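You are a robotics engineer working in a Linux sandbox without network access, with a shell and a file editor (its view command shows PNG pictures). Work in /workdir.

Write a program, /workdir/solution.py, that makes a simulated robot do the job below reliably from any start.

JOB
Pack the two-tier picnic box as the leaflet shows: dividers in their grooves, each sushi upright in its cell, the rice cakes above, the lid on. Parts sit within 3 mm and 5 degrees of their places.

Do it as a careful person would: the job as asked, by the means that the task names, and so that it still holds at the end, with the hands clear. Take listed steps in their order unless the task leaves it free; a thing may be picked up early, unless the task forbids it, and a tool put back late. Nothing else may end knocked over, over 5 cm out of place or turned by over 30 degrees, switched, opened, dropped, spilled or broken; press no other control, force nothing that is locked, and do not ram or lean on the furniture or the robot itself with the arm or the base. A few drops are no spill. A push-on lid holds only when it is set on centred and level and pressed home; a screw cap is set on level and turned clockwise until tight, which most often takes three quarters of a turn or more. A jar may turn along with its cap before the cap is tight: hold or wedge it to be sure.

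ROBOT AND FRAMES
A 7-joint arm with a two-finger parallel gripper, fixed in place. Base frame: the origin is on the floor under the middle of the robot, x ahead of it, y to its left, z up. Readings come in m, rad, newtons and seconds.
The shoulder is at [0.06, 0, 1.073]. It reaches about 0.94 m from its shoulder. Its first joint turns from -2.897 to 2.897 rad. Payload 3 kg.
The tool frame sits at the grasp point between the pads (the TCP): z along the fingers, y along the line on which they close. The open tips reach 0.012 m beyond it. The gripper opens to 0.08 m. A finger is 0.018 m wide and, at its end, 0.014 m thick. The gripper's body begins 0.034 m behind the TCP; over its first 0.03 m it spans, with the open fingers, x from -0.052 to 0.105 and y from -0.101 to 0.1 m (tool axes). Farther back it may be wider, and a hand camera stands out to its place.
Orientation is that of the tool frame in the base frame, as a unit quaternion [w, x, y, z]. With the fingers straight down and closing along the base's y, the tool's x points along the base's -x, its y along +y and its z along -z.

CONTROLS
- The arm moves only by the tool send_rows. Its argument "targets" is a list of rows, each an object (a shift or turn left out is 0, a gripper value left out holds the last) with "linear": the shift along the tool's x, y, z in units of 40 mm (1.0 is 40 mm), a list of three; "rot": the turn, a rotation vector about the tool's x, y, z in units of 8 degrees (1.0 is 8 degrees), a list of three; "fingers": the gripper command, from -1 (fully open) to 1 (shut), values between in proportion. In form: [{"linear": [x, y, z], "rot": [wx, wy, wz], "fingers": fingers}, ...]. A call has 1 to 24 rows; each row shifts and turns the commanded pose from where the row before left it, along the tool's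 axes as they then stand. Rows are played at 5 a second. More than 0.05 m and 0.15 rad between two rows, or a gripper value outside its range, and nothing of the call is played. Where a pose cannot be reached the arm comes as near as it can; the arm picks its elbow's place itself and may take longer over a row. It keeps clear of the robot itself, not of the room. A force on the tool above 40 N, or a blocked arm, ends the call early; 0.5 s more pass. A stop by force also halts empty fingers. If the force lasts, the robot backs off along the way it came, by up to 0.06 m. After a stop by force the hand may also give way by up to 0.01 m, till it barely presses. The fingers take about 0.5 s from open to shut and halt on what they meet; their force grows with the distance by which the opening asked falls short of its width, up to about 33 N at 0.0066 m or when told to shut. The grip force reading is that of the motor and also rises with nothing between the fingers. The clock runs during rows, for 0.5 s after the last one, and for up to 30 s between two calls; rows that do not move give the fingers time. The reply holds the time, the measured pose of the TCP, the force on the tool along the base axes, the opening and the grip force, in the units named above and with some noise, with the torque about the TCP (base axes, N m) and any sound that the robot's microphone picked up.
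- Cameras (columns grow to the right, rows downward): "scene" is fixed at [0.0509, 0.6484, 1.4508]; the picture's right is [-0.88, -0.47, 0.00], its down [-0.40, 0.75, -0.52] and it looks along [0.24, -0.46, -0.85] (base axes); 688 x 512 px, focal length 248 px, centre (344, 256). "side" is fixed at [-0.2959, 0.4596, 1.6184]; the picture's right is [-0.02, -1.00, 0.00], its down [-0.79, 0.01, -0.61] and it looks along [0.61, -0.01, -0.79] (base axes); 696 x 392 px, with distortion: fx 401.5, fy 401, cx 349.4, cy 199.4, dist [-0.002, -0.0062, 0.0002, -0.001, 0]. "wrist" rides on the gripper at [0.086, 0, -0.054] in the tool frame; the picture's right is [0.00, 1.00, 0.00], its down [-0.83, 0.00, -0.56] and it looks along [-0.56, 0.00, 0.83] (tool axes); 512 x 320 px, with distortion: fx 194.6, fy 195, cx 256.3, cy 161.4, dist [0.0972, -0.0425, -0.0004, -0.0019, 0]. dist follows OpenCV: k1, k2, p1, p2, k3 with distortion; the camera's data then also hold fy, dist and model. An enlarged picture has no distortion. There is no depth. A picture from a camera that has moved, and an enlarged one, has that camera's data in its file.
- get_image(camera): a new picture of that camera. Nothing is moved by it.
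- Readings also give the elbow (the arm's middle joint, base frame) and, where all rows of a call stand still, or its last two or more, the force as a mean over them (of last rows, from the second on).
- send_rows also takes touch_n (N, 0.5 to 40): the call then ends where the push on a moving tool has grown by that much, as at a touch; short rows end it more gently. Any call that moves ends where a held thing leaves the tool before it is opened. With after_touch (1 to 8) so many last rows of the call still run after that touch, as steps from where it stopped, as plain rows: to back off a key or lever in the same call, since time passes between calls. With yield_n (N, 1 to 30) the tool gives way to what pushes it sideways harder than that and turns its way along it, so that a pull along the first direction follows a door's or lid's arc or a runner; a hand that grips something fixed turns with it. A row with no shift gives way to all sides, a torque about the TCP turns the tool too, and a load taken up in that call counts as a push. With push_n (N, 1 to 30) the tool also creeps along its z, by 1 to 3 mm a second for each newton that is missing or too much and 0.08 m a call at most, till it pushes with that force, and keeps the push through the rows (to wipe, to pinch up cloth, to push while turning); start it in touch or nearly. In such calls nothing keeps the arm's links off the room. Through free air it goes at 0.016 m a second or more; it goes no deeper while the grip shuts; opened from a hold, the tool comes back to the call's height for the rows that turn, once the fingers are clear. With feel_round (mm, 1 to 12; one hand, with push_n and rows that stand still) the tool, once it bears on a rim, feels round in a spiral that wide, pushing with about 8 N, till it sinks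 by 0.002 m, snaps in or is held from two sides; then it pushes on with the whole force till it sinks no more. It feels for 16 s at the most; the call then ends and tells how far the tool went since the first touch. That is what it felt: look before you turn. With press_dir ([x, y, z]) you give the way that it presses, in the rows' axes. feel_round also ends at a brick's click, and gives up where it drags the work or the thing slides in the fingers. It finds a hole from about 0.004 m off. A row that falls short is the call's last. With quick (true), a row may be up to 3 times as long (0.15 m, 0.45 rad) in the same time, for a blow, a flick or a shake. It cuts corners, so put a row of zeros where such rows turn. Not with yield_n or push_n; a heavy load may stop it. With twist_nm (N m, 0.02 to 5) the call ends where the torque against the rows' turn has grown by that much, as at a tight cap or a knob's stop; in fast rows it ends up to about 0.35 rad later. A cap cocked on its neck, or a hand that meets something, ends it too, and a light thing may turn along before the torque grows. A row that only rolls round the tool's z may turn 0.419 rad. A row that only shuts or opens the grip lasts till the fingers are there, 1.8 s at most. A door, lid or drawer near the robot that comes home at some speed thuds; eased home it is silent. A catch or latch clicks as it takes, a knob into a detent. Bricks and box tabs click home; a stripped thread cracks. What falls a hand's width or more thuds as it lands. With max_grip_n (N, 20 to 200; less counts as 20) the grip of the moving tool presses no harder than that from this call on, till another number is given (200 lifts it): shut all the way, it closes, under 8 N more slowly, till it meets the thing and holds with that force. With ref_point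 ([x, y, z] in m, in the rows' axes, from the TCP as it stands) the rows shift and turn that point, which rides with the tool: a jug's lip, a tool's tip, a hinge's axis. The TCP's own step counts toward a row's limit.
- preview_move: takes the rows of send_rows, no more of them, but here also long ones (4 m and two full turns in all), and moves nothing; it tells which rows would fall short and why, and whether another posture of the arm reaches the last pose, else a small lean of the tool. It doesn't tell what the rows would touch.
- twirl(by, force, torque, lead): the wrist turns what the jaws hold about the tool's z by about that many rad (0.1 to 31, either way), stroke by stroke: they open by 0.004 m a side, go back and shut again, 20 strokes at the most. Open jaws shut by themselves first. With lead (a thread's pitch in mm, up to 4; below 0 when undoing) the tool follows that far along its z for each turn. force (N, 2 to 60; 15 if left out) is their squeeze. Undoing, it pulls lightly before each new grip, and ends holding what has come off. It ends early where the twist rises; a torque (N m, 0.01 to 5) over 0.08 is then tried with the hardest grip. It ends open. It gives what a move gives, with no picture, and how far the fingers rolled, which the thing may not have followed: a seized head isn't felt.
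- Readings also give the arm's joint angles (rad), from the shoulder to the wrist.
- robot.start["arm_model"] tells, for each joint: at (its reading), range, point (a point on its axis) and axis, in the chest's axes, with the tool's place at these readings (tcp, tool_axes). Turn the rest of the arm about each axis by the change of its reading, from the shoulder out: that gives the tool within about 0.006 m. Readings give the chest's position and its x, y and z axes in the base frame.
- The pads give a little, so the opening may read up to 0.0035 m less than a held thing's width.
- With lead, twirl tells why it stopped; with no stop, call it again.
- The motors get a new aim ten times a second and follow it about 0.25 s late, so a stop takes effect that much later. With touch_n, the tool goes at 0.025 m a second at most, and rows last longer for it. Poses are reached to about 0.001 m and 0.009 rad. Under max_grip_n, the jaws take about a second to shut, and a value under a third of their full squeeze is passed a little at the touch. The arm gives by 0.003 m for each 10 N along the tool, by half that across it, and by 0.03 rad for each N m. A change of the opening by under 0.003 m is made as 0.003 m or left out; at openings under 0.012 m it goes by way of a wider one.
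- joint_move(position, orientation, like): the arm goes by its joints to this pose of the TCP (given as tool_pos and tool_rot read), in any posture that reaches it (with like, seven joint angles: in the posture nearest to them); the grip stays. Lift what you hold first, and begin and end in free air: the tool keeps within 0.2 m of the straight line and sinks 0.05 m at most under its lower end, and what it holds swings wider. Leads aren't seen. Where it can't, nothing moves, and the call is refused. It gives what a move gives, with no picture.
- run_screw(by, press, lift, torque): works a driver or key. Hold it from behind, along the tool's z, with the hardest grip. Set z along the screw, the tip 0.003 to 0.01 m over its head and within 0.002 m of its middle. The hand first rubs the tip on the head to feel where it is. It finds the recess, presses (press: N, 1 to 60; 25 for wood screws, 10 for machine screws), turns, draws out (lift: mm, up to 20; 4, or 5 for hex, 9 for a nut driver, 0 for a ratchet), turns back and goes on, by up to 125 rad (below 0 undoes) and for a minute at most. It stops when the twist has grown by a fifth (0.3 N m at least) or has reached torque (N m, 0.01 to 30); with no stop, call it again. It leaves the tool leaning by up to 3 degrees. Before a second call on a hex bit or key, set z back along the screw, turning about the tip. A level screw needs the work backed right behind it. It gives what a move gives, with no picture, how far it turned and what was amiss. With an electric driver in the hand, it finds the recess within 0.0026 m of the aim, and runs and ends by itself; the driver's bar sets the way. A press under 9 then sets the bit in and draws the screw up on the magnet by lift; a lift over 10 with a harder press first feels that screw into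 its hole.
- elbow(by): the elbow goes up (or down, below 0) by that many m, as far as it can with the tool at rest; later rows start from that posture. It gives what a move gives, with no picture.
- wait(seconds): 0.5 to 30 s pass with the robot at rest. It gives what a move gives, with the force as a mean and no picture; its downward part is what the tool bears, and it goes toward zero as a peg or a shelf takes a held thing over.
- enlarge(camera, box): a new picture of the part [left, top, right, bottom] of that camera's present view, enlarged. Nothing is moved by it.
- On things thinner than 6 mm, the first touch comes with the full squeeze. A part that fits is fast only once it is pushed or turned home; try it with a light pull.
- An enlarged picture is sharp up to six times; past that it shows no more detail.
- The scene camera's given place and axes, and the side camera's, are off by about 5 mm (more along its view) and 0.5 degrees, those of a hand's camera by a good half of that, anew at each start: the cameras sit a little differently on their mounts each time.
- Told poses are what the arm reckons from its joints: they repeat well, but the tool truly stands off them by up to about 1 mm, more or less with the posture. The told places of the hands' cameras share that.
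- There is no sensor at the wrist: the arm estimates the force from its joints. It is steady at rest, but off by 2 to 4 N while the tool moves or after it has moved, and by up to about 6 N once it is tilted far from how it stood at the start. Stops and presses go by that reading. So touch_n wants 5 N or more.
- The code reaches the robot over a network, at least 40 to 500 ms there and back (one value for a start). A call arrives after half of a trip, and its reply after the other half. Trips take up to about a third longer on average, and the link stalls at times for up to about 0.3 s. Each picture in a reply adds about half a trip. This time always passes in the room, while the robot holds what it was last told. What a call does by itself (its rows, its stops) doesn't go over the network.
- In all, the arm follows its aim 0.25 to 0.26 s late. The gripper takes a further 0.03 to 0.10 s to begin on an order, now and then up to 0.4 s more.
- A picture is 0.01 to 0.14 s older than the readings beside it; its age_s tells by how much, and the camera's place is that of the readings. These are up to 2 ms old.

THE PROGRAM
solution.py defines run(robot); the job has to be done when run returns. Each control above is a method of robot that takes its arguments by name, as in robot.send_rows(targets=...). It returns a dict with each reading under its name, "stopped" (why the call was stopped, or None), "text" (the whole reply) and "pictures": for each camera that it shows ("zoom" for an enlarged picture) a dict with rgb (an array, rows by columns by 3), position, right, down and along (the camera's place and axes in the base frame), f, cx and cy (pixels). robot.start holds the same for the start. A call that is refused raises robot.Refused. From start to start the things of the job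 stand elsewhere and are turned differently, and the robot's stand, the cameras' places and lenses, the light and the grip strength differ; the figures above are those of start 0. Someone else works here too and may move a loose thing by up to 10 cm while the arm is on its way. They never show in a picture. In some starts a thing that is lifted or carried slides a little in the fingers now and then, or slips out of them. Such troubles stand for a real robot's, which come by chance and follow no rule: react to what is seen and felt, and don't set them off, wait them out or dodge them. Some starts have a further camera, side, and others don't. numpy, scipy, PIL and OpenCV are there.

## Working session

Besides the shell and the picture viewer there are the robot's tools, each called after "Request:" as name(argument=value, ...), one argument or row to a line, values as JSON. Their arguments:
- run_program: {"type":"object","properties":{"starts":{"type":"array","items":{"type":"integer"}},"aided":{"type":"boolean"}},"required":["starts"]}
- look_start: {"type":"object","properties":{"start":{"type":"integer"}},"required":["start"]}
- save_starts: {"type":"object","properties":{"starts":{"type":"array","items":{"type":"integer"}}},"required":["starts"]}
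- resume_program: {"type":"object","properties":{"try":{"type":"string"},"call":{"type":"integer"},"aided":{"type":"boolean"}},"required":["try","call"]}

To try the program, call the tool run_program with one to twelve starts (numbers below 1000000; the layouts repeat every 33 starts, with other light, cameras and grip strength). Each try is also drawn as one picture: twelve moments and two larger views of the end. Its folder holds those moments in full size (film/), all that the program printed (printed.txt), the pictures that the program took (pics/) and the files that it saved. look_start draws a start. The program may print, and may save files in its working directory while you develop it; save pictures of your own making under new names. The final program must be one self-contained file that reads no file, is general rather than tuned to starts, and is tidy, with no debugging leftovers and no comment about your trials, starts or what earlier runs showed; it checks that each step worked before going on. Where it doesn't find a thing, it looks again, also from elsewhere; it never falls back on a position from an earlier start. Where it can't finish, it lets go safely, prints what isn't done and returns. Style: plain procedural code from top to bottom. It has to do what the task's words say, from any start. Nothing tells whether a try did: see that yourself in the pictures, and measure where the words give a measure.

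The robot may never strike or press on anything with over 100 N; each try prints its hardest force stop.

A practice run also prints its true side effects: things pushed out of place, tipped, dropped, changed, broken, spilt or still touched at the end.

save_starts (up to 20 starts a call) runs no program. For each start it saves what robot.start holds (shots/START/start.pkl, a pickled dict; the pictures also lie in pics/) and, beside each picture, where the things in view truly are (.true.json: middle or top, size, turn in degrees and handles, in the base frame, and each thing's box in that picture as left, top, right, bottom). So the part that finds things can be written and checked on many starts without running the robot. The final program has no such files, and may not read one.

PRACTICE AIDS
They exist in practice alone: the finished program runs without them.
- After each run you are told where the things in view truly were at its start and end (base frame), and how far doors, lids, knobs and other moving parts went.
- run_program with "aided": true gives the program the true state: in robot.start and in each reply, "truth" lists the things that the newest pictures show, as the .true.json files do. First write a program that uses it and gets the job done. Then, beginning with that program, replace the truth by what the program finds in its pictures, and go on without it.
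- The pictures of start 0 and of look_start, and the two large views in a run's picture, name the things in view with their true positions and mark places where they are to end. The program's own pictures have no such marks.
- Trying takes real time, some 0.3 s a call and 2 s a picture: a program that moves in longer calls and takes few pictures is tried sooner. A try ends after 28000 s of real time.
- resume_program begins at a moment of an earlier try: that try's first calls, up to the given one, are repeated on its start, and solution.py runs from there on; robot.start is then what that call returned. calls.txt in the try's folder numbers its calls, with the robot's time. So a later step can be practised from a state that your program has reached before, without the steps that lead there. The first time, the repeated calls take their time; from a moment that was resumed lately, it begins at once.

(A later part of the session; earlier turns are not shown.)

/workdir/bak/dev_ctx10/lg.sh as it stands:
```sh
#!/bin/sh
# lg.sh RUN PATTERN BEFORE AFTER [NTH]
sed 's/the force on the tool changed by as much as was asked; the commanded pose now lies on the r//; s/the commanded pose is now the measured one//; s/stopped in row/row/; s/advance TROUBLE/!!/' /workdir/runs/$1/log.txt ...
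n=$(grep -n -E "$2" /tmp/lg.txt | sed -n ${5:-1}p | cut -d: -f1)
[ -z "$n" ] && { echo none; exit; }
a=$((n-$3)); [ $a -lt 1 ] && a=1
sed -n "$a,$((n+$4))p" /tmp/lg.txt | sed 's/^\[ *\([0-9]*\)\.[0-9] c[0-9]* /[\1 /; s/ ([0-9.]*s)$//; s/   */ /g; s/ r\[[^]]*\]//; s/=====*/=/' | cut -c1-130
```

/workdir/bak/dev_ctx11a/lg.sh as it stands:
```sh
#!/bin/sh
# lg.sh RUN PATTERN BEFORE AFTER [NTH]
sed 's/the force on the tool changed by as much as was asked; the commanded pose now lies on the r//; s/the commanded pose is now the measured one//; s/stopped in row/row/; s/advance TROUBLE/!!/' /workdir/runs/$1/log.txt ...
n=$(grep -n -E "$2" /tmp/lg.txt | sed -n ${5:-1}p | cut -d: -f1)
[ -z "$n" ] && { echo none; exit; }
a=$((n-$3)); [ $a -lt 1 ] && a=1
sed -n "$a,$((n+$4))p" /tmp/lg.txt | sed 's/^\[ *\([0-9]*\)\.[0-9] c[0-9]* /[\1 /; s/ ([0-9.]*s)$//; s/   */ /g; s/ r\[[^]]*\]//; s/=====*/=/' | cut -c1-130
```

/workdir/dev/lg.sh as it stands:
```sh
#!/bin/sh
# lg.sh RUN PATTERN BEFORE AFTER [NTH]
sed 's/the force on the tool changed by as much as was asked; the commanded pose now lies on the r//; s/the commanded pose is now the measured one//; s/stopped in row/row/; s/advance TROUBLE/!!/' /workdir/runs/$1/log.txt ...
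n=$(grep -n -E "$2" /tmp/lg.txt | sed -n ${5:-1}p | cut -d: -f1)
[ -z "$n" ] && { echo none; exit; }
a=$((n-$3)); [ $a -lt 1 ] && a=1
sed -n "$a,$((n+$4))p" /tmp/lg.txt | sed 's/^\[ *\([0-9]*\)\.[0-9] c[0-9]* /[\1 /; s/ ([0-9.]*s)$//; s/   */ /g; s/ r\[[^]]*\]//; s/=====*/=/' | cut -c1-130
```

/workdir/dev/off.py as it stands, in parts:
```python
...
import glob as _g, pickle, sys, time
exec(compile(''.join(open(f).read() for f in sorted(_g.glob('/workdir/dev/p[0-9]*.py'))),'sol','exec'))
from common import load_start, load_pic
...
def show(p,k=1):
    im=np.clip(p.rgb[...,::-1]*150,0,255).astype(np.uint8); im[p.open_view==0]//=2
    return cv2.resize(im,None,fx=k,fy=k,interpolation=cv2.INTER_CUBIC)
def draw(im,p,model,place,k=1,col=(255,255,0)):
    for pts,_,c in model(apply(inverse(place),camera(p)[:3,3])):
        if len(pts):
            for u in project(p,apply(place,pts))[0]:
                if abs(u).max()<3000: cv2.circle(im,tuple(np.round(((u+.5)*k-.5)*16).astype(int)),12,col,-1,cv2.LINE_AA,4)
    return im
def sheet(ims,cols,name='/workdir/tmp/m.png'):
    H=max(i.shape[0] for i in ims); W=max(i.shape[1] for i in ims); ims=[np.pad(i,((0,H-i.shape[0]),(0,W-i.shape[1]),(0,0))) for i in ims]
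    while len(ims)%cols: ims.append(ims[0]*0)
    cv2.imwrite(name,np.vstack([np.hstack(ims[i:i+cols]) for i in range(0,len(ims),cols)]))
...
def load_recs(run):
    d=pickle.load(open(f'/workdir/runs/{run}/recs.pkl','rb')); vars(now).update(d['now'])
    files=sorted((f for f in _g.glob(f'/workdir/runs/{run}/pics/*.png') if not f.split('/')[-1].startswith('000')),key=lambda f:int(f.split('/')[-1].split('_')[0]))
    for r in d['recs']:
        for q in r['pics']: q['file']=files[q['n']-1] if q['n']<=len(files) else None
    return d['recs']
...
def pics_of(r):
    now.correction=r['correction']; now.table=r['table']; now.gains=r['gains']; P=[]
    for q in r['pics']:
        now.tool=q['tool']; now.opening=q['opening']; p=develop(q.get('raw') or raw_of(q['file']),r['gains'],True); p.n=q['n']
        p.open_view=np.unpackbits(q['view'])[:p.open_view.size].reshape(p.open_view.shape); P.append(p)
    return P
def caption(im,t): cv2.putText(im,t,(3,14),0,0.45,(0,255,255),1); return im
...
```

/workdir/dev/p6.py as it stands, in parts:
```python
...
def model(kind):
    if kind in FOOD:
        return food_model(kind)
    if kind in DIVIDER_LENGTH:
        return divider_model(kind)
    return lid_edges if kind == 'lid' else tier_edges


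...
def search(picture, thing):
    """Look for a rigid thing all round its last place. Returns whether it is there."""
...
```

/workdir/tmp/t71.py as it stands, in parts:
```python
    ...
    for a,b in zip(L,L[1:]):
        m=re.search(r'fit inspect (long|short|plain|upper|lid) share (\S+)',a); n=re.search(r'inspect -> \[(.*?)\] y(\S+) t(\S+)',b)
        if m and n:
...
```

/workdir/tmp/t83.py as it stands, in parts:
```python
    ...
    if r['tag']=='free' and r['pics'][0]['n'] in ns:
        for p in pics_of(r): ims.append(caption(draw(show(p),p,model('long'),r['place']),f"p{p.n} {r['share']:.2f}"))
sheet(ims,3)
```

Request:
run_program(
  starts=[143,144,145,146,147,148,149,150,151,165,168,171],
  aided=true,
)

```text
start 143: the program ran to its end; ended at 942 s after 673 calls; force stops 0; side effects: none; picture: runs/051_start143/film.png
truly, at the start (base frame, m): lower tier middle [0.619, 0.477, 0.767], turned -45.0 degrees; upper tier middle [0.818, 0.341, 0.765], turned -42.0 degrees; picnic box lid middle [0.47, 0.676, 0.754], turned -40.0 degrees; long notched divider middle [0.533, 0.392, 0.756], turned -45.0 degrees; long notched divider middle [0.513, 0.372, 0.756], turned -45.0 degrees; short notched divider middle [0.494, 0.352, 0.756], turned -45.0 degrees; short notched divider middle [0.474, 0.332, 0.756], turned -45.0 degrees; plain divider middle [0.454, 0.313, 0.756], turned -45.0 degrees; salmon sushi middle [0.144, 0.755, 0.754], turned 171.0 degrees; salmon sushi middle [0.334, 0.805, 0.754], turned 9.0 degrees; tuna sushi middle [0.129, 0.669, 0.754], turned -156.0 degrees; tuna sushi middle [0.231, 0.494, 0.754], turned -133.0 degrees; egg sushi middle [0.257, 0.679, 0.764], turned 99.0 degrees; egg sushi middle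 [0.417, 0.465, 0.764], turned -146.0 degrees; cucumber roll middle [0.284, 0.559, 0.763], turned 29.0 degrees; cucumber roll middle [0.269, 0.78, 0.753], turned 116.0 degrees
truly, at the end (base frame, m): lower tier middle [0.619, 0.479, 0.767], turned -45.0 degrees; upper tier middle [0.62, 0.479, 0.814], turned -45.0 degrees; picnic box lid middle [0.62, 0.479, 0.85], turned -46.0 degrees; long notched divider middle [0.601, 0.461, 0.762], turned -45.0 degrees; long notched divider middle [0.638, 0.497, 0.762], turned -45.0 degrees; short notched divider middle [0.641, 0.458, 0.762], turned -135.0 degrees; short notched divider middle [0.598, 0.5, 0.762], turned -135.0 degrees; plain divider middle [0.62, 0.479, 0.809], turned -136.0 degrees; salmon sushi middle [0.614, 0.557, 0.764], turned -154.0 degrees; salmon sushi middle [0.625, 0.4, 0.764], turned -152.0 degrees; tuna sushi middle [0.698, 0.472, 0.764], turned 163.0 degrees; tuna sushi middle [0.54, 0.484, 0.764], turned -138.0 degrees; egg sushi middle [0.582, 0.442, 0.764], turned 134.0 degrees; egg sushi middle [0.655, 0.515, 0.764], turned -131.0 degrees; cucumber roll middle [0.577, 0.521, 0.763], turned -55.0 degrees; cucumber roll middle [0.662, 0.436, 0.763], turned 47.0 degrees

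start 144: the program ran to its end; ended at 956 s after 665 calls; force stops 0; side effects: none; picture: runs/051_start144/film.png
truly, at the start (base frame, m): lower tier middle [0.65, 0.415, 0.767], turned -128.0 degrees; upper tier middle [0.853, 0.23, 0.765], turned -25.0 degrees; picnic box lid middle [0.425, 0.629, 0.754], turned 40.0 degrees; long notched divider middle [0.533, 0.321, 0.756], turned -45.0 degrees; long notched divider middle [0.513, 0.301, 0.756], turned -45.0 degrees; short notched divider middle [0.494, 0.281, 0.756], turned -45.0 degrees; short notched divider middle [0.474, 0.262, 0.756], turned -45.0 degrees; plain divider middle [0.454, 0.242, 0.756], turned -45.0 degrees; salmon sushi middle [0.19, 0.579, 0.758], turned 43.0 degrees; salmon sushi middle [0.171, 0.484, 0.754], turned 117.0 degrees; tuna sushi middle [0.15, 0.616, 0.754], turned 165.0 degrees; tuna sushi middle [0.533, 0.519, 0.754], turned -54.0 degrees; egg sushi middle [0.349, 0.762, 0.754], turned -165.0 degrees; egg sushi middle [0.367, 0.346, 0.764], turned -170.0 degrees; cucumber roll middle [0.332, 0.416, 0.763], turned -101.0 degrees; cucumber roll middle [0.256, 0.46, 0.763], turned 84.0 degrees
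truly, at the end (base frame, m): lower tier middle [0.65, 0.416, 0.767], turned -128.0 degrees; upper tier middle [0.651, 0.416, 0.814], turned -128.0 degrees; picnic box lid middle [0.651, 0.416, 0.85], turned 52.0 degrees; long notched divider middle [0.63, 0.432, 0.762], turned 52.0 degrees; long notched divider middle [0.671, 0.4, 0.762], turned 52.0 degrees; short notched divider middle [0.632, 0.392, 0.762], turned -38.0 degrees; short notched divider middle [0.669, 0.439, 0.762], turned -38.0 degrees; plain divider middle [0.652, 0.416, 0.809], turned -38.0 degrees; salmon sushi middle [0.573, 0.4, 0.764], turned 30.0 degrees; salmon sushi middle [0.728, 0.431, 0.764], turned 105.0 degrees; tuna sushi middle [0.646, 0.495, 0.764], turned 177.0 degrees; tuna sushi middle [0.655, 0.336, 0.764], turned 82.0 degrees; egg sushi middle [0.609, 0.447, 0.764], turned 95.0 degrees; egg sushi middle [0.691, 0.385, 0.764], turned 174.0 degrees; cucumber roll middle [0.613, 0.368, 0.763], turned 153.0 degrees; cucumber roll middle [0.687, 0.462, 0.763], turned 88.0 degrees

start 145: the program ran to its end; ended at 1099 s after 654 calls; force stops 0; side effects: none; picture: runs/051_start145/film.png
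truly, at the start (base frame, m): lower tier middle [0.619, 0.336, 0.767], turned -45.0 degrees; upper tier middle [0.821, 0.166, 0.765], turned -44.0 degrees; picnic box lid middle [0.453, 0.523, 0.754], turned -47.0 degrees; long notched divider middle [0.533, 0.25, 0.756], turned -45.0 degrees; long notched divider middle [0.513, 0.231, 0.756], turned -45.0 degrees; short notched divider middle [0.494, 0.211, 0.756], turned -45.0 degrees; short notched divider middle [0.474, 0.191, 0.756], turned -45.0 degrees; plain divider middle [0.454, 0.171, 0.756], turned -45.0 degrees; salmon sushi middle [0.234, 0.638, 0.754], turned 150.0 degrees; salmon sushi middle [0.388, 0.397, 0.764], turned -165.0 degrees; tuna sushi middle [0.238, 0.37, 0.754], turned -125.0 degrees; tuna sushi middle [0.36, 0.326, 0.764], turned -88.0 degrees; egg sushi middle [0.41, 0.716, 0.754], turned -7.0 degrees; egg sushi middle [0.173, 0.584, 0.754], turned -149.0 degrees; cucumber roll middle [0.294, 0.502, 0.763], turned 65.0 degrees; cucumber roll middle [0.349, 0.238, 0.753], turned 178.0 degrees
truly, at the end (base frame, m): lower tier middle [0.62, 0.337, 0.767], turned -45.0 degrees; upper tier middle [0.621, 0.337, 0.814], turned -45.0 degrees; picnic box lid middle [0.621, 0.337, 0.85], turned -45.0 degrees; long notched divider middle [0.602, 0.318, 0.762], turned -45.0 degrees; long notched divider middle [0.638, 0.356, 0.762], turned -45.0 degrees; short notched divider middle [0.641, 0.316, 0.762], turned 45.0 degrees; short notched divider middle [0.599, 0.358, 0.762], turned 45.0 degrees; plain divider middle [0.621, 0.337, 0.809], turned 45.0 degrees; salmon sushi middle [0.625, 0.256, 0.764], turned -123.0 degrees; salmon sushi middle [0.614, 0.415, 0.764], turned 70.0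 degrees; tuna sushi middle [0.541, 0.342, 0.764], turned -158.0 degrees; tuna sushi middle [0.7, 0.331, 0.764], turned -112.0 degrees; egg sushi middle [0.582, 0.299, 0.764], turned -40.0 degrees; egg sushi middle [0.656, 0.374, 0.764], turned 142.0 degrees; cucumber roll middle [0.661, 0.295, 0.763], turned 23.0 degrees; cucumber roll middle [0.577, 0.379, 0.763], turned 172.0 degrees

start 146: the program ran to its end; ended at 1093 s after 744 calls; force stops 0; side effects: none; picture: runs/051_start146/film.png
truly, at the start (base frame, m): lower tier middle [0.664, 0.482, 0.767], turned -62.0 degrees; upper tier middle [0.883, 0.285, 0.765], turned 130.0 degrees; picnic box lid middle [0.422, 0.748, 0.754], turned -49.0 degrees; long notched divider middle [0.533, 0.392, 0.756], turned -45.0 degrees; long notched divider middle [0.513, 0.372, 0.756], turned -45.0 degrees; short notched divider middle [0.494, 0.352, 0.756], turned -45.0 degrees; short notched divider middle [0.474, 0.332, 0.756], turned -45.0 degrees; plain divider middle [0.454, 0.313, 0.756], turned -45.0 degrees; salmon sushi middle [0.147, 0.63, 0.754], turned -137.0 degrees; salmon sushi middle [0.302, 0.603, 0.764], turned -63.0 degrees; tuna sushi middle [0.332, 0.39, 0.754], turned -40.0 degrees; tuna sushi middle [0.237, 0.464, 0.754], turned -104.0 degrees; egg sushi middle [0.436, 0.481, 0.764], turned -70.0 degrees; egg sushi middle [0.541, 0.624, 0.754], turned -19.0 degrees; cucumber roll middle [0.17, 0.698, 0.753], turned 1.0 degrees; cucumber roll middle [0.449, 0.566, 0.753], turned 133.0 degrees
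truly, at the end (base frame, m): lower tier middle [0.641, 0.463, 0.767], turned -62.0 degrees; upper tier middle [0.641, 0.463, 0.814], turned 119.0 degrees; picnic box lid middle [0.642, 0.463, 0.85], turned -61.0 degrees; long notched divider middle [0.618, 0.45, 0.762], turned -62.0 degrees; long notched divider middle [0.664, 0.475, 0.762], turned -62.0 degrees; short notched divider middle [0.655, 0.436, 0.762], turned 28.0 degrees; short notched divider middle [0.627, 0.489, 0.762], turned 28.0 degrees; plain divider middle [0.641, 0.463, 0.809], turned 29.0 degrees; salmon sushi middle [0.659, 0.54, 0.764], turned 117.0 degrees; salmon sushi middle [0.624, 0.385, 0.764], turned 7.0 degrees; tuna sushi middle [0.567, 0.49, 0.764], turned -78.0 degrees; tuna sushi middle [0.716, 0.434, 0.764], turned 139.0 degrees; egg sushi middle [0.688, 0.486, 0.764], turned -16.0 degrees; egg sushi middle [0.596, 0.439, 0.764], turned -5.0 degrees; cucumber roll middle [0.67, 0.41, 0.763], turned -44.0 degrees; cucumber roll middle [0.613, 0.515, 0.763], turned -173.0 degrees
Trying again: the upper piece is not where it was.
Trying again: the upper piece is not where it was.
Trying again: the lid piece does not go into its place.

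start 147: the program ran to its end; ended at 957 s after 687 calls; force stops 0; side effects: none; picture: runs/051_start147/film.png
truly, at the start (base frame, m): lower tier middle [0.69, 0.336, 0.767], turned -45.0 degrees; upper tier middle [0.913, 0.162, 0.765], turned -39.0 degrees; picnic box lid middle [0.539, 0.541, 0.754], turned -138.0 degrees; long notched divider middle [0.605, 0.249, 0.756], turned -45.0 degrees; long notched divider middle [0.584, 0.23, 0.756], turned -45.0 degrees; short notched divider middle [0.564, 0.211, 0.756], turned -45.0 degrees; short notched divider middle [0.545, 0.191, 0.756], turned -45.0 degrees; plain divider middle [0.525, 0.171, 0.756], turned -45.0 degrees; salmon sushi middle [0.443, 0.414, 0.764], turned -172.0 degrees; salmon sushi middle [0.335, 0.589, 0.754], turned 105.0 degrees; tuna sushi middle [0.446, 0.328, 0.764], turned 122.0 degrees; tuna sushi middle [0.62, 0.111, 0.754], turned -43.0 degrees; egg sushi middle [0.262, 0.508, 0.758], turned 6.0 degrees; egg sushi middle [0.335, 0.423, 0.764], turned -62.0 degrees; cucumber roll middle [0.452, 0.643, 0.753], turned -103.0 degrees; cucumber roll middle [0.431, 0.256, 0.758], turned -124.0 degrees
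truly, at the end (base frame, m): lower tier middle [0.69, 0.336, 0.767], turned -45.0 degrees; upper tier middle [0.691, 0.336, 0.814], turned -45.0 degrees; picnic box lid middle [0.691, 0.335, 0.85], turned 134.0 degrees; long notched divider middle [0.672, 0.317, 0.762], turned -45.0 degrees; long notched divider middle [0.709, 0.354, 0.762], turned -45.0 degrees; short notched divider middle [0.711, 0.314, 0.762], turned 45.0 degrees; short notched divider middle [0.669, 0.357, 0.762], turned 45.0 degrees; plain divider middle [0.691, 0.336, 0.809], turned 45.0 degrees; salmon sushi middle [0.684, 0.414, 0.764], turned -105.0 degrees; salmon sushi middle [0.696, 0.256, 0.764], turned -9.0 degrees; tuna sushi middle [0.61, 0.341, 0.764], turned 133.0 degrees; tuna sushi middle [0.77, 0.329, 0.764], turned -25.0 degrees; egg sushi middle [0.652, 0.298, 0.764], turned -11.0 degrees; egg sushi middle [0.727, 0.372, 0.764], turned 173.0 degrees; cucumber roll middle [0.733, 0.293, 0.763], turned -135.0 degrees; cucumber roll middle [0.649, 0.377, 0.763], turned -122.0 degrees
Trying again: the salmon piece is not where it was.
Trying again: the salmon piece is not where it was.

start 148: the program ran to its end; ended at 1091 s after 749 calls; force stops 0; side effects: none; picture: runs/051_start148/film.png
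truly, at the start (base frame, m): lower tier middle [0.654, 0.442, 0.767], turned -45.0 degrees; upper tier middle [0.87, 0.279, 0.765], turned -39.0 degrees; picnic box lid middle [0.512, 0.629, 0.754], turned 33.0 degrees; long notched divider middle [0.569, 0.356, 0.756], turned -45.0 degrees; long notched divider middle [0.549, 0.337, 0.756], turned -45.0 degrees; short notched divider middle [0.529, 0.317, 0.756], turned -45.0 degrees; short notched divider middle [0.509, 0.297, 0.756], turned -45.0 degrees; plain divider middle [0.489, 0.277, 0.756], turned -45.0 degrees; salmon sushi middle [0.177, 0.63, 0.756], turned -155.0 degrees; salmon sushi middle [0.329, 0.394, 0.754], turned -41.0 degrees; tuna sushi middle [0.189, 0.677, 0.754], turned -64.0 degrees; tuna sushi middle [0.306, 0.603, 0.764], turned -27.0 degrees; egg sushi middle [0.318, 0.741, 0.754], turned 178.0 degrees; egg sushi middle [0.295, 0.453, 0.754], turned -145.0 degrees; cucumber roll middle [0.399, 0.362, 0.759], turned 17.0 degrees; cucumber roll middle [0.248, 0.715, 0.753], turned -10.0 degrees
truly, at the end (base frame, m): lower tier middle [0.654, 0.442, 0.767], turned -45.0 degrees; upper tier middle [0.655, 0.442, 0.814], turned -45.0 degrees; picnic box lid middle [0.656, 0.442, 0.85], turned -45.0 degrees; long notched divider middle [0.636, 0.424, 0.762], turned -45.0 degrees; long notched divider middle [0.673, 0.46, 0.762], turned -45.0 degrees; short notched divider middle [0.675, 0.421, 0.762], turned 45.0 degrees; short notched divider middle [0.633, 0.463, 0.762], turned 45.0 degrees; plain divider middle [0.655, 0.442, 0.809], turned 44.0 degrees; salmon sushi middle [0.659, 0.362, 0.764], turned 119.0 degrees; salmon sushi middle [0.649, 0.521, 0.764], turned 2.0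 degrees; tuna sushi middle [0.733, 0.436, 0.764], turned -105.0 degrees; tuna sushi middle [0.574, 0.447, 0.764], turned -16.0 degrees; egg sushi middle [0.616, 0.406, 0.764], turned 177.0 degrees; egg sushi middle [0.691, 0.477, 0.764], turned 45.0 degrees; cucumber roll middle [0.612, 0.484, 0.763], turned 15.0 degrees; cucumber roll middle [0.696, 0.399, 0.763], turned -56.0 degrees
Trying again: the salmon piece is not where it was.

start 149: the program ran to its end; ended at 1090 s after 675 calls; force stops 0; side effects: none; picture: runs/051_start149/film.png
truly, at the start (base frame, m): lower tier middle [0.775, -0.15, 0.767], turned -90.0 degrees; upper tier middle [0.799, -0.414, 0.765], turned -86.0 degrees; picnic box lid middle [0.79, 0.1, 0.754], turned -92.0 degrees; long notched divider middle [0.654, -0.15, 0.756], turned -90.0 degrees; long notched divider middle [0.626, -0.15, 0.756], turned -90.0 degrees; short notched divider middle [0.598, -0.15, 0.756], turned -90.0 degrees; short notched divider middle [0.57, -0.15, 0.756], turned -90.0 degrees; plain divider middle [0.542, -0.15, 0.756], turned -90.0 degrees; salmon sushi middle [0.513, 0.035, 0.754], turned -62.0 degrees; salmon sushi middle [0.496, 0.157, 0.754], turned 139.0 degrees; tuna sushi middle [0.662, 0.158, 0.764], turned -77.0 degrees; tuna sushi middle [0.607, -0.018, 0.764], turned -57.0 degrees; egg sushi middle [0.894, 0.242, 0.754], turned 112.0 degrees; egg sushi middle [0.591, 0.24, 0.764], turned 41.0 degrees; cucumber roll middle [0.578, 0.319, 0.753], turned -106.0 degrees; cucumber roll middle [0.694, 0.301, 0.753], turned -85.0 degrees
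truly, at the end (base frame, m): lower tier middle [0.775, -0.15, 0.767], turned -90.0 degrees; upper tier middle [0.776, -0.15, 0.814], turned -90.0 degrees; picnic box lid middle [0.776, -0.15, 0.85], turned -90.0 degrees; long notched divider middle [0.75, -0.15, 0.762], turned -90.0 degrees; long notched divider middle [0.801, -0.15, 0.762], turned -90.0 degrees; short notched divider middle [0.776, -0.18, 0.762], turned 0.0 degrees; short notched divider middle [0.776, -0.12, 0.762], turned 0.0 degrees; plain divider middle [0.776, -0.15, 0.809], turned 0.0 degrees; salmon sushi middle [0.827, -0.09, 0.764], turned -16.0 degrees; salmon sushi middle [0.723, -0.211, 0.764], turned 173.0 degrees; tuna sushi middle [0.827, -0.21, 0.764], turned -103.0 degrees; tuna sushi middle [0.724, -0.089, 0.764], turned -15.0 degrees; egg sushi middle [0.723, -0.15, 0.764], turned -43.0 degrees; egg sushi middle [0.827, -0.151, 0.764], turned -93.0 degrees; cucumber roll middle [0.776, -0.09, 0.763], turned -144.0 degrees; cucumber roll middle [0.775, -0.21, 0.763], turned -127.0 degrees
Trying again: the views of a tier do not agree.

start 150: the program ran to its end; ended at 1020 s after 715 calls; force stops 0; side effects: none; picture: runs/051_start150/film.png
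truly, at the start (base frame, m): lower tier middle [0.693, 0.408, 0.767], turned -54.0 degrees; upper tier middle [0.853, 0.219, 0.765], turned -56.0 degrees; picnic box lid middle [0.519, 0.568, 0.754], turned -120.0 degrees; long notched divider middle [0.569, 0.286, 0.756], turned -45.0 degrees; long notched divider middle [0.549, 0.266, 0.756], turned -45.0 degrees; short notched divider middle [0.529, 0.246, 0.756], turned -45.0 degrees; short notched divider middle [0.509, 0.226, 0.756], turned -45.0 degrees; plain divider middle [0.489, 0.206, 0.756], turned -45.0 degrees; salmon sushi middle [0.196, 0.492, 0.758], turned 137.0 degrees; salmon sushi middle [0.33, 0.344, 0.754], turned 141.0 degrees; tuna sushi middle [0.33, 0.464, 0.764], turned 39.0 degrees; tuna sushi middle [0.409, 0.316, 0.764], turned 80.0 degrees; egg sushi middle [0.227, 0.424, 0.754], turned 161.0 degrees; egg sushi middle [0.598, 0.314, 0.756], turned 60.0 degrees; cucumber roll middle [0.448, 0.37, 0.763], turned -58.0 degrees; cucumber roll middle [0.332, 0.694, 0.753], turned -93.0 degrees
truly, at the end (base frame, m): lower tier middle [0.668, 0.392, 0.767], turned -54.0 degrees; upper tier middle [0.668, 0.392, 0.814], turned -53.0 degrees; picnic box lid middle [0.669, 0.392, 0.85], turned -53.0 degrees; long notched divider middle [0.647, 0.376, 0.762], turned 126.0 degrees; long notched divider middle [0.689, 0.407, 0.762], turned 126.0 degrees; short notched divider middle [0.686, 0.368, 0.762], turned 36.0 degrees; short notched divider middle [0.65, 0.416, 0.762], turned 36.0 degrees; plain divider middle [0.668, 0.392, 0.809], turned 37.0 degrees; salmon sushi middle [0.661, 0.313, 0.764], turned 168.0 degrees; salmon sushi middle [0.674, 0.47, 0.764], turned -177.0 degrees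; tuna sushi middle [0.745, 0.374, 0.764], turned 6.0 degrees; tuna sushi middle [0.59, 0.408, 0.764], turned 98.0 degrees; egg sushi middle [0.709, 0.422, 0.764], turned 155.0 degrees; egg sushi middle [0.626, 0.361, 0.764], turned 79.0 degrees; cucumber roll middle [0.632, 0.441, 0.763], turned -119.0 degrees; cucumber roll middle [0.703, 0.343, 0.763], turned -135.0 degrees

start 151: the program ran to its end; ended at 1146 s after 669 calls; force stops 0; side effects: none; picture: runs/051_start151/film.png
truly, at the start (base frame, m): lower tier middle [0.619, 0.521, 0.767], turned 136.0 degrees; upper tier middle [0.801, 0.329, 0.765], turned 47.0 degrees; picnic box lid middle [0.439, 0.719, 0.754], turned -126.0 degrees; long notched divider middle [0.533, 0.392, 0.756], turned -45.0 degrees; long notched divider middle [0.513, 0.372, 0.756], turned -45.0 degrees; short notched divider middle [0.494, 0.352, 0.756], turned -45.0 degrees; short notched divider middle [0.474, 0.332, 0.756], turned -45.0 degrees; plain divider middle [0.454, 0.312, 0.756], turned -45.0 degrees; salmon sushi middle [0.387, 0.385, 0.758], turned 40.0 degrees; salmon sushi middle [0.199, 0.532, 0.754], turned -134.0 degrees; tuna sushi middle [0.319, 0.401, 0.754], turned -34.0 degrees; tuna sushi middle [0.372, 0.55, 0.764], turned 145.0 degrees; egg sushi middle [0.147, 0.576, 0.754], turned 107.0 degrees; egg sushi middle [0.301, 0.497, 0.764], turned -109.0 degrees; cucumber roll middle [0.392, 0.461, 0.763], turned -47.0 degrees; cucumber roll middle [0.139, 0.656, 0.753], turned 177.0 degrees
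truly, at the end (base frame, m): lower tier middle [0.597, 0.5, 0.767], turned 136.0 degrees; upper tier middle [0.598, 0.499, 0.814], turned 136.0 degrees; picnic box lid middle [0.598, 0.499, 0.85], turned -44.0 degrees; long notched divider middle [0.579, 0.482, 0.762], turned -44.0 degrees; long notched divider middle [0.615, 0.519, 0.762], turned -44.0 degrees; short notched divider middle [0.619, 0.479, 0.762], turned -134.0 degrees; short notched divider middle [0.576, 0.521, 0.762], turned -134.0 degrees; plain divider middle [0.598, 0.5, 0.809], turned -134.0 degrees; salmon sushi middle [0.589, 0.578, 0.764], turned 178.0 degrees; salmon sushi middle [0.604, 0.42, 0.764], turned -70.0 degrees; tuna sushi middle [0.518, 0.504, 0.764], turned -55.0 degrees; tuna sushi middle [0.676, 0.494, 0.764], turned 121.0 degrees; egg sushi middle [0.633, 0.537, 0.764], turned 87.0 degrees; egg sushi middle [0.56, 0.462, 0.764], turned -106.0 degrees; cucumber roll middle [0.555, 0.541, 0.763], turned -54.0 degrees; cucumber roll middle [0.639, 0.459, 0.763], turned 132.0 degrees
Trying again: the egg piece is not where it was.

start 165: the program ran to its end; ended at 1136 s after 665 calls; force stops 0; side effects: none; picture: runs/051_start165/film.png
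truly, at the start (base frame, m): lower tier middle [0.548, 0.477, 0.767], turned -45.0 degrees; upper tier middle [0.839, 0.324, 0.765], turned -132.0 degrees; picnic box lid middle [0.431, 0.695, 0.754], turned -51.0 degrees; long notched divider middle [0.463, 0.392, 0.756], turned -45.0 degrees; long notched divider middle [0.443, 0.372, 0.756], turned -45.0 degrees; short notched divider middle [0.423, 0.352, 0.756], turned -45.0 degrees; short notched divider middle [0.403, 0.332, 0.756], turned -45.0 degrees; plain divider middle [0.383, 0.312, 0.756], turned -45.0 degrees; salmon sushi middle [0.247, 0.744, 0.754], turned 139.0 degrees; salmon sushi middle [0.062, 0.641, 0.754], turned 1.0 degrees; tuna sushi middle [0.163, 0.491, 0.754], turned -77.0 degrees; tuna sushi middle [0.217, 0.459, 0.754], turned -59.0 degrees; egg sushi middle [0.224, 0.537, 0.764], turned -61.0 degrees; egg sushi middle [0.284, 0.557, 0.764], turned 5.0 degrees; cucumber roll middle [0.238, 0.817, 0.753], turned -75.0 degrees; cucumber roll middle [0.121, 0.552, 0.753], turned -130.0 degrees
truly, at the end (base frame, m): lower tier middle [0.549, 0.478, 0.767], turned -45.0 degrees; upper tier middle [0.549, 0.477, 0.814], turned -45.0 degrees; picnic box lid middle [0.55, 0.477, 0.85], turned -45.0 degrees; long notched divider middle [0.53, 0.458, 0.762], turned -45.0 degrees; long notched divider middle [0.567, 0.496, 0.762], turned -45.0 degrees; short notched divider middle [0.57, 0.456, 0.762], turned -135.0 degrees; short notched divider middle [0.527, 0.498, 0.762], turned -135.0 degrees; plain divider middle [0.549, 0.477, 0.809], turned -135.0 degrees; salmon sushi middle [0.554, 0.398, 0.764], turned -18.0 degrees; salmon sushi middle [0.544, 0.556, 0.764], turned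 -140.0 degrees; tuna sushi middle [0.628, 0.471, 0.764], turned -119.0 degrees; tuna sushi middle [0.469, 0.485, 0.764], turned -92.0 degrees; egg sushi middle [0.585, 0.514, 0.764], turned -42.0 degrees; egg sushi middle [0.512, 0.441, 0.764], turned -21.0 degrees; cucumber roll middle [0.59, 0.434, 0.763], turned -148.0 degrees; cucumber roll middle [0.507, 0.52, 0.763], turned 128.0 degrees

start 168: the program ran to its end; ended at 1117 s after 673 calls; force stops 0; side effects: none; picture: runs/051_start168/film.png
truly, at the start (base frame, m): lower tier middle [0.644, 0.361, 0.767], turned -150.0 degrees; upper tier middle [0.863, 0.152, 0.765], turned 71.0 degrees; picnic box lid middle [0.453, 0.594, 0.754], turned -43.0 degrees; long notched divider middle [0.498, 0.286, 0.756], turned -45.0 degrees; long notched divider middle [0.478, 0.266, 0.756], turned -45.0 degrees; short notched divider middle [0.458, 0.246, 0.756], turned -45.0 degrees; short notched divider middle [0.438, 0.226, 0.756], turned -45.0 degrees; plain divider middle [0.419, 0.206, 0.756], turned -45.0 degrees; salmon sushi middle [0.225, 0.448, 0.764], turned 69.0 degrees; salmon sushi middle [0.143, 0.431, 0.754], turned -42.0 degrees; tuna sushi middle [0.276, 0.664, 0.754], turned 76.0 degrees; tuna sushi middle [0.344, 0.392, 0.764], turned 136.0 degrees; egg sushi middle [0.109, 0.521, 0.754], turned 50.0 degrees; egg sushi middle [0.306, 0.304, 0.754], turned -118.0 degrees; cucumber roll middle [0.173, 0.588, 0.753], turned -148.0 degrees; cucumber roll middle [0.195, 0.364, 0.753], turned 92.0 degrees
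truly, at the end (base frame, m): lower tier middle [0.644, 0.361, 0.767], turned -150.0 degrees; upper tier middle [0.644, 0.362, 0.814], turned 30.0 degrees; picnic box lid middle [0.643, 0.362, 0.85], turned -150.0 degrees; long notched divider middle [0.657, 0.338, 0.762], turned 30.0 degrees; long notched divider middle [0.631, 0.383, 0.762], turned 30.0 degrees; short notched divider middle [0.67, 0.376, 0.762], turned 120.0 degrees; short notched divider middle [0.618, 0.346, 0.762], turned 120.0 degrees; plain divider middle [0.644, 0.362, 0.809], turned 120.0 degrees; salmon sushi middle [0.723, 0.344, 0.764], turned 42.0 degrees; salmon sushi middle [0.566, 0.377, 0.764], turned -85.0 degrees; tuna sushi middle [0.671, 0.436, 0.764], turned 30.0 degrees; tuna sushi middle [0.617, 0.285, 0.764], turned 6.0 degrees; egg sushi middle [0.668, 0.315, 0.764], turned -33.0 degrees; egg sushi middle [0.619, 0.405, 0.764], turned 152.0 degrees; cucumber roll middle [0.696, 0.39, 0.763], turned 166.0 degrees; cucumber roll middle [0.591, 0.331, 0.763], turned 74.0 degrees
Trying again: the tuna piece is not where it was.
Trying again: the tuna piece is not where it was.

start 171: the program ran to its end; ended at 211 s after 85 calls; force stops 0; side effects: none; picture: runs/051_start171/film.png
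truly, at the start (base frame, m): lower tier middle [0.643, 0.528, 0.767], turned 42.0 degrees; upper tier middle [0.778, 0.361, 0.765], turned -137.0 degrees; picnic box lid middle [0.456, 0.679, 0.754], turned -46.0 degrees; long notched divider middle [0.533, 0.392, 0.756], turned -45.0 degrees; long notched divider middle [0.513, 0.372, 0.756], turned -45.0 degrees; short notched divider middle [0.494, 0.352, 0.756], turned -45.0 degrees; short notched divider middle [0.474, 0.332, 0.756], turned -45.0 degrees; plain divider middle [0.454, 0.313, 0.756], turned -45.0 degrees; salmon sushi middle [0.286, 0.64, 0.764], turned -163.0 degrees; salmon sushi middle [0.199, 0.534, 0.754], turned 75.0 degrees; tuna sushi middle [0.349, 0.562, 0.764], turned -109.0 degrees; tuna sushi middle [0.402, 0.465, 0.764], turned 0.0 degrees; egg sushi middle [0.134, 0.652, 0.754], turned 31.0 degrees; egg sushi middle [0.369, 0.812, 0.754], turned -77.0 degrees; cucumber roll middle [0.357, 0.405, 0.759], turned 14.0 degrees; cucumber roll middle [0.253, 0.795, 0.753], turned 109.0 degrees
truly, at the end (base frame, m): lower tier middle [0.643, 0.528, 0.767], turned 42.0 degrees; upper tier middle [0.778, 0.361, 0.765], turned -137.0 degrees; picnic box lid middle [0.456, 0.679, 0.754], turned -46.0 degrees; long notched divider middle [0.533, 0.392, 0.756], turned -45.0 degrees; long notched divider middle [0.513, 0.372, 0.756], turned -45.0 degrees; short notched divider middle [0.494, 0.352, 0.756], turned -45.0 degrees; short notched divider middle [0.474, 0.332, 0.756], turned -45.0 degrees; plain divider middle [0.454, 0.313, 0.756], turned -45.0 degrees; salmon sushi middle [0.286, 0.64, 0.764], turned -163.0 degrees; salmon sushi middle [0.199, 0.534, 0.754], turned 75.0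 degrees; tuna sushi middle [0.349, 0.562, 0.764], turned -109.0 degrees; tuna sushi middle [0.402, 0.465, 0.764], turned 0.0 degrees; egg sushi middle [0.134, 0.652, 0.754], turned 31.0 degrees; egg sushi middle [0.369, 0.812, 0.754], turned -77.0 degrees; cucumber roll middle [0.357, 0.405, 0.759], turned 14.0 degrees; cucumber roll middle [0.253, 0.795, 0.753], turned 109.0 degrees
Trying again: the long piece cannot be taken.
Trying again: the long piece cannot be taken.
Trying again: the long piece cannot be taken.
Trying again: the long piece cannot be taken.
Trying again: the long piece cannot be taken.
Trying again: the long piece cannot be taken.
Trying again: the long piece cannot be taken.
Trying again: the long piece cannot be taken.
Trying again: the long piece cannot be taken.
Trying again: the long piece cannot be taken.
Trying again: the long piece cannot be taken.
Trying again: the long piece cannot be taken.
Trying again: the long piece cannot be taken.
Trying again: the long piece cannot be taken.
Trying again: the long piece cannot be taken.
Trying again: the long piece cannot be taken.
Trying again: the long piece cannot be taken.
Trying again: the long piece cannot be taken.
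Trying again: the long piece cannot be taken.
Trying again: the long piece cannot be taken.
Stopped: no headway is made. Not done: long, long, short, short, tuna, tuna, salmon, salmon, plum, cucumber, cucumber, egg, egg, upper, plain, pink, pink, green, green, lid.
```

```bash
cd /workdir; python3 dev/fin.py $(ls -d runs/051_* | grep -v 171) | cut -c1-12 | tr '\n' ' '; echo; grep -A24 "survey ->" runs/051_start171/log.txt | cut -c1-110 | grep -v -E "pink|green|cucumber|salmon"; grep -c "plan ->" runs/051_start171/log.txt; echo == 149; dev/lg.sh 051_start149 '!!' 4 5; echo == 146; dev/lg.sh 051_start146 'lid piece does not' 12 22
```

```text
143 max 1.4  144 max 1.3  145 max 1.9  146 max 1.8  147 max 2.0  148 max 1.8  149 max 1.4  150 max 2.1  151 max 1.7  165 max 2.1  168 max 2.2  
[  70.9 c44 p22]  survey -> table 740.0 leaflet 2574 corr [ 2.6 -1.   1.1] [ 0.2  0.1 -0. ]
      lower [642.3 528.  741.7] y-137.6 t0.0 d0.786
      upper [777.4 361.1 740. ] y43.2 t0.0 d0.803
      lid [455.5 678.6 740. ] y133.7 t0.0 d0.785
      plum [286.6 457.3 740. ] y0.0 t0.0 d0.510
      tuna [348.2 562.7 740. ] y0.0 t0.0 d0.632
      tuna [401.5 466.2 740. ] y0.0 t0.0 d0.578
      egg [136.8 645.1 740. ] y0.0 t0.0 d0.650
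      egg [513.6 381.6 740. ] y0.0 t0.0 d0.593
      long [533.  391.9 744. ] y135.1 t0.0 d0.614
      long [513.1 372.  744. ] y135.0 t0.0 d0.586
      short [493.4 352.2 744. ] y135.1 t0.0 d0.558
      short [473.6 332.3 744. ] y135.1 t0.0 d0.531
      plain [453.7 312.4 744. ] y135.0 t0.0 d0.503 (4.5s)
[  70.9 c44 p22]  pack ==================== ('long', 'lower', 0, 26, 8, 0)
[  70.9 c44 p22]   plan -> inf  (0.0s)
[  70.9 c44 p22]   plan -> inf  (0.0s)
12660
== 149
[45 p11] fit calibrate upper share 1.00 d[-2. 0.6 -8.8] 
[54 p13] fit survey upper share 0.35 d[-46.6 6.5 11.5] ERR[ 17.2 14.6 -24. ] tilt0 dyaw-90.0
[54 p13] !! the views of a tier do not agree
[102 p24] fit calibrate upper share 1.00 d[-0.2 -2.5 -2.3] 
[110 p26] fit survey upper share 0.97 d[-1.2 -1.4 0.2] ERR[ 0.2 -0.9 -0.2] tilt0 dyaw0.1
[115 p28] find_dividers -> ['long', 'long', 'short', 'short', 'plain']
[115 p28] survey -> table 739.8 leaflet 2223 corr [-2.8 -2.8 2.9] [ 0.3 -0.1 -0.1]
 lower [ 775.3 -150.3 741.8] y-90.1 t0.0 d0.731
== 146
[965 p199] fit examine lid share 0.75 d[ 0.1 0.2 -0. ] ERR[ 0.4 -0. 0.4] tilt0 dyaw0.3
[965 p199] plan -> 2.6 lean 18 at [-0. -1.5 23.8] worldlean 18
[969 p200] fit pick lid share 0.99 d[ 0.2 0.3 -0. ] ERR[0.7 0.1 0.4] tilt0 dyaw0.3
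[969 p200] fit pick lid share 0.69 d[-0.1 0.1 -0. ] ERR[0.4 0.1 0.4] tilt0 dyaw0.3
[976 p201] fit check_grip lid share 0.84 d[-0.1 -2. -0.9] ERR[ 0.8 0.9 -0.5] tilt0 dyaw0.4
[976 p201] pick -> opening 59.8 squeeze 33.7
[982 p202] fit check_grip lid share 0.72 d[-1. -0.9 -0.1] ERR[ 3.1 -0.3 -0.4] tilt1 dyaw1.3
[987 p202] STOP send_rows 12 {'touch_n': 10} row 10: F [-1.3 -1.6 0.6]
[989 p203] fit check_grip lid share 0.56 d[-0.5 0.5 0.4] ERR[ 3. -1.1 -0.1] tilt1 dyaw5.0
[990 p204] fit check_grip lid share 0.53 d[-0.4 0.9 -0.1] ERR[ 1.8 -2. 0. ] tilt2 dyaw5.7
[997 p204] STOP send_rows 13 {'touch_n': 10} row 10: F [-1.6 0.4 2.6]
[998 p205] fit check_grip lid share 0.87 d[ 0.9 -1.1 -0.1] ERR[ 1.9 -1.1 -0.3] tilt1 dyaw-0.1
[998 p205] !! the lid piece does not go into its place
[998 p205] put_away 
[1003 p206] fit check_grip lid share 0.73 d[ 0.1 -0.6 -0. ] ERR[ 2.4 -0.4 -0.3] tilt1 dyaw1.3
[1013 p206] STOP send_rows 12 {'touch_n': 10} row 12: F [-2.9 -0.4 -0.6]
[1013 p206] let_go lid rel lower [-356.5 -49.8 -2.2] y-168.1 t0.2 F[-2.9 -0.4 -0.6] open 59.8 sq 32.9
[1017 p206] pack = ('lid', 'upper', 0, 0, 47, 0)
[1027 p208] fit examine upper share 0.96 d[ 0.4 -0.1 -0. ] ERR[-0.2 -0.8 0.2] tilt0 dyaw-0.2
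[1036 p210] fit examine lid share 0.78 d[-1.8 -1.9 -0. ] ERR[-0.2 0.2 0.4] tilt0 dyaw0.3
[1036 p210] plan -> 2.6 lean 18 at [-0. -1.5 23.8] worldlean 18
[1041 p211] fit pick lid share 0.93 d[-0.4 0.3 -0. ] ERR[-0.3 0.7 0.4] tilt0 dyaw0.3
[1041 p211] fit pick lid share 0.71 d[-0. 0.1 -0. ] ERR[-0.1 0.2 0.4] tilt0 dyaw0.3
[1049 p212] fit check_grip lid share 0.83 d[ 0.6 3.1 -1.1] ERR[ 3.2 2. -0.7] tilt0 dyaw0.6
[1049 p212] pick -> opening 59.8 squeeze 33.0
[1054 p213] fit check_grip lid share 0.79 d[ 0.6 -0. -0. ] ERR[ 2.4 1. -1. ] tilt0 dyaw1.0
[1061 p213] STOP send_rows 12 {'touch_n': 10} row 10: F [-0.4 -2.5 -0.2]
[1061 p213] let_go lid rel upper [-0.4 0.4 47.9] y0.2 t0.3 F[-0.4 -2.5 -0.2] open 59.8 sq 33.1
[1074 p215] fit inspect lid share 0.77 d[-1.2 -3.1 1. ] ERR[-0.3 -0.1 -0.9] tilt1 dyaw0.3
[1074 p215] inspect -> [-1.2 -3.1 1. ] y-0.5 t0.9 share 0.77
[1074 p215] drag [ 3.3 0.4 -0. ] 3.0
[1091 p217] fit inspect lid share 0.85 d[-0.2 1.2 -0.2] ERR[-0.2 -0.1 -0.1] tilt0 dyaw-0.2
[1091 p217] inspect -> [-0.2 1.2 -0.2] y0.0 t0.2 share 0.85
[1093 p217] END real 1416 cpu 40
```

```bash
cd /workdir; cat > tmp/t87.py <<'EOF'
import sys; sys.path.insert(0,'/workdir/dev')
from off import *
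R=load_recs('051_start146'); ims=[]
for r in R:
    if r['tag']=='check_grip' and r['pics'][0]['n'] in (202,212):
        p=pics_of(r)[0]; ims.append(caption(draw(show(p,1.5),p,model('lid'),r['place'],1.5),f"p{p.n} {r['share']:.2f}"))
sheet(ims,2)
import glob,re
for f in sorted(glob.glob('/workdir/runs/05[01]*/log.txt')):
    L=[l for l in open(f) if 'check_grip lid' in l or 'pick -> opening 59' in l]
    print(f[14:26], 'END' if any('opening 59' in l for l in L) else '', [re.sub(r'\s+',' ',re.search(r'share (\S+)',l).group(1)+re.search(r'ERR(\[.*?\])',l).group(1)) for l in L if 'ERR' in l][:2])
EOF
python3 tmp/t87.py; grep -n "def lid_edges" -A14 dev/p3.py; sed -n 1,22p dev/p3.py
```

```text
050_start105  ['0.71[ 0.2 -0.4 -0.1]', '0.71[ 0.4 -0.5 -0.5]']
050_start118  ['0.83[-0.6 -0.4 0.5]', '0.82[-0.3 -0.1 0.4]']
050_start133  ['0.82[-0.3 0.6 0.1]', '0.77[ 0.1 0.6 -0.3]']
050_start134  ['0.81[-0.7 0.6 0.2]', '0.76[-0.8 1. 0. ]']
050_start135  ['0.85[-0.4 -0.1 0.3]', '0.77[ 0.2 -0.3 0.2]']
050_start136  ['0.67[-0.1 0. -0.7]', '0.78[-0.4 -0.3 0.1]']
050_start137  ['0.74[ 1. -0.7 1.6]', '0.82[-0.1 -0.1 -0.5]']
050_start139  ['0.83[-0.3 0.5 0.4]', '0.76[ 0.3 0.4 -0.1]']
050_start140  ['0.86[ 0.8 0.3 -0.4]', '0.80[-0.3 -0.7 0.1]']
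050_start141  ['0.83[-0.4 0.6 -0.1]', '0.75[-0.4 0.5 -0.5]']
050_start142  ['0.70[-1.3 1.5 -0.6]', '0.75[-0.3 -0.1 -0.3]']
050_start99/  ['0.94[-0.2 -0.2 -0.8]', '0.82[-0.4 0.1 -0.3]']
051_start143 END ['0.80[ 2.8 -1. -1.7]', '0.84[ 2.2 -1.3 -1.5]']
051_start144  ['0.86[ 0.2 -0.7 -0.1]', '0.82[ 0.3 -0.7 -0.8]']
051_start145  ['0.89[ 0.1 -0.1 -0.4]', '0.83[-0.3 -0.2 -0.5]']
051_start146 END ['0.84[ 0.8 0.9 -0.5]', '0.72[ 3.1 -0.3 -0.4]']
051_start147  ['0.79[-0.6 0.8 -0.6]', '0.82[-1.1 1.2 -0.6]']
051_start148  ['0.74[-1.5 -0.3 -0.9]', '0.76[-1.1 0.4 -0.5]']
051_start149  ['0.83[0.4 0.6 0.1]', '0.77[0.7 0.5 0.3]']
051_start150  ['0.75[-0.3 0.6 -0.3]', '0.74[-0.6 0.1 -0.8]']
051_start151  ['0.89[-0.3 0.8 -0.5]', '0.80[-1. 1.2 -1. ]']
051_start165  ['0.94[-0.8 -0.1 -0.2]', '0.84[-0.4 0.6 -0.4]']
051_start168  ['0.79[-0.8 -0.2 -0.5]', '0.73[ 0.1 -1. -0.3]']
051_start171  []
67:def lid_edges(eye):
68-    return [silhouette(bevelled(TIER_HALF - 0.5 * MM, 4.7 * MM, LID_TOP, 2.2 * MM), eye, 'darkness', 4 * MM),
69-            silhouette(bevelled(HANDLE_HALF, 10.7 * MM, HANDLE_TOP, 1.5 * MM), eye, 'redness', 1.5 * MM)]
70-
71-
72-def spot_lids(picture, foot):
73-    """Poses of lids that stand at this height: a red handle on a dark plate."""
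74-    places = []
75-    for outline, whole in blobs(picture, likeness(picture, 'red') > 0.5, 25):
76-        flat = onto_level(picture, outline, foot + 21 * MM)[:, :2].astype(np.float32)
77-        middle, sides, angle = cv2.minAreaRect(flat)
78-        if whole and 45 * MM < max(sides) < 90 * MM and 8 * MM < min(sides) < 45 * MM:
79-            start = pose([*middle, foot], spin(angle * DEG + (sides[1] > sides[0]) * np.pi / 2))
80-            if sample(likeness(picture, 'black'), project(picture, apply(start, circle(0.05, LID_TOP)[0]))[0]).mean() > 0.4:
81-                tries = [fit([picture], lid_edges, nudged(start, [0, 0, 0, 0, 0, twist * DEG]), LEVEL * [1, 1, 0, 1, 1, 1],


# ---------------------------------------------------------------- the tiers

TIER_HALF, TIER_INNER_HALF = np.array([95, 83]) * MM, np.array([90, 78]) * MM
TIER_RED_HALF = np.array([90.7, 78.95]) * MM
TIER_HEIGHT, TIER_RED_TOP, TIER_FLOOR, TIER_PITCH = 50 * MM, 49.5 * MM, 8 * MM, 47 * MM
RIB_TOP, LONG_GROOVE, SHORT_GROOVE = 32 * MM, 26 * MM, 30 * MM
LEVEL = np.array([30 * MM, 30 * MM, 30 * MM, 0, 0, 20 * DEG])


def tier_edges(eye):
    return rectangle(TIER_RED_HALF, TIER_RED_TOP, 'redness')


def spot_tiers(picture):
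    """Rough poses of open tiers: red level rectangles, their distance told by their size."""
    origin, places = camera(picture)[:3, 3], []
    mask = cv2.morphologyEx((likeness(picture, 'red') > 0.5).astype(np.uint8), cv2.MORPH_OPEN, np.ones((3, 3)))
    for outline, whole in blobs(picture, mask, 300):
        flat = (onto_level(picture, outline, origin[2] - 1) - origin)[:, :2].astype(np.float32)
        middle, sides, angle = cv2.minAreaRect(flat)
```

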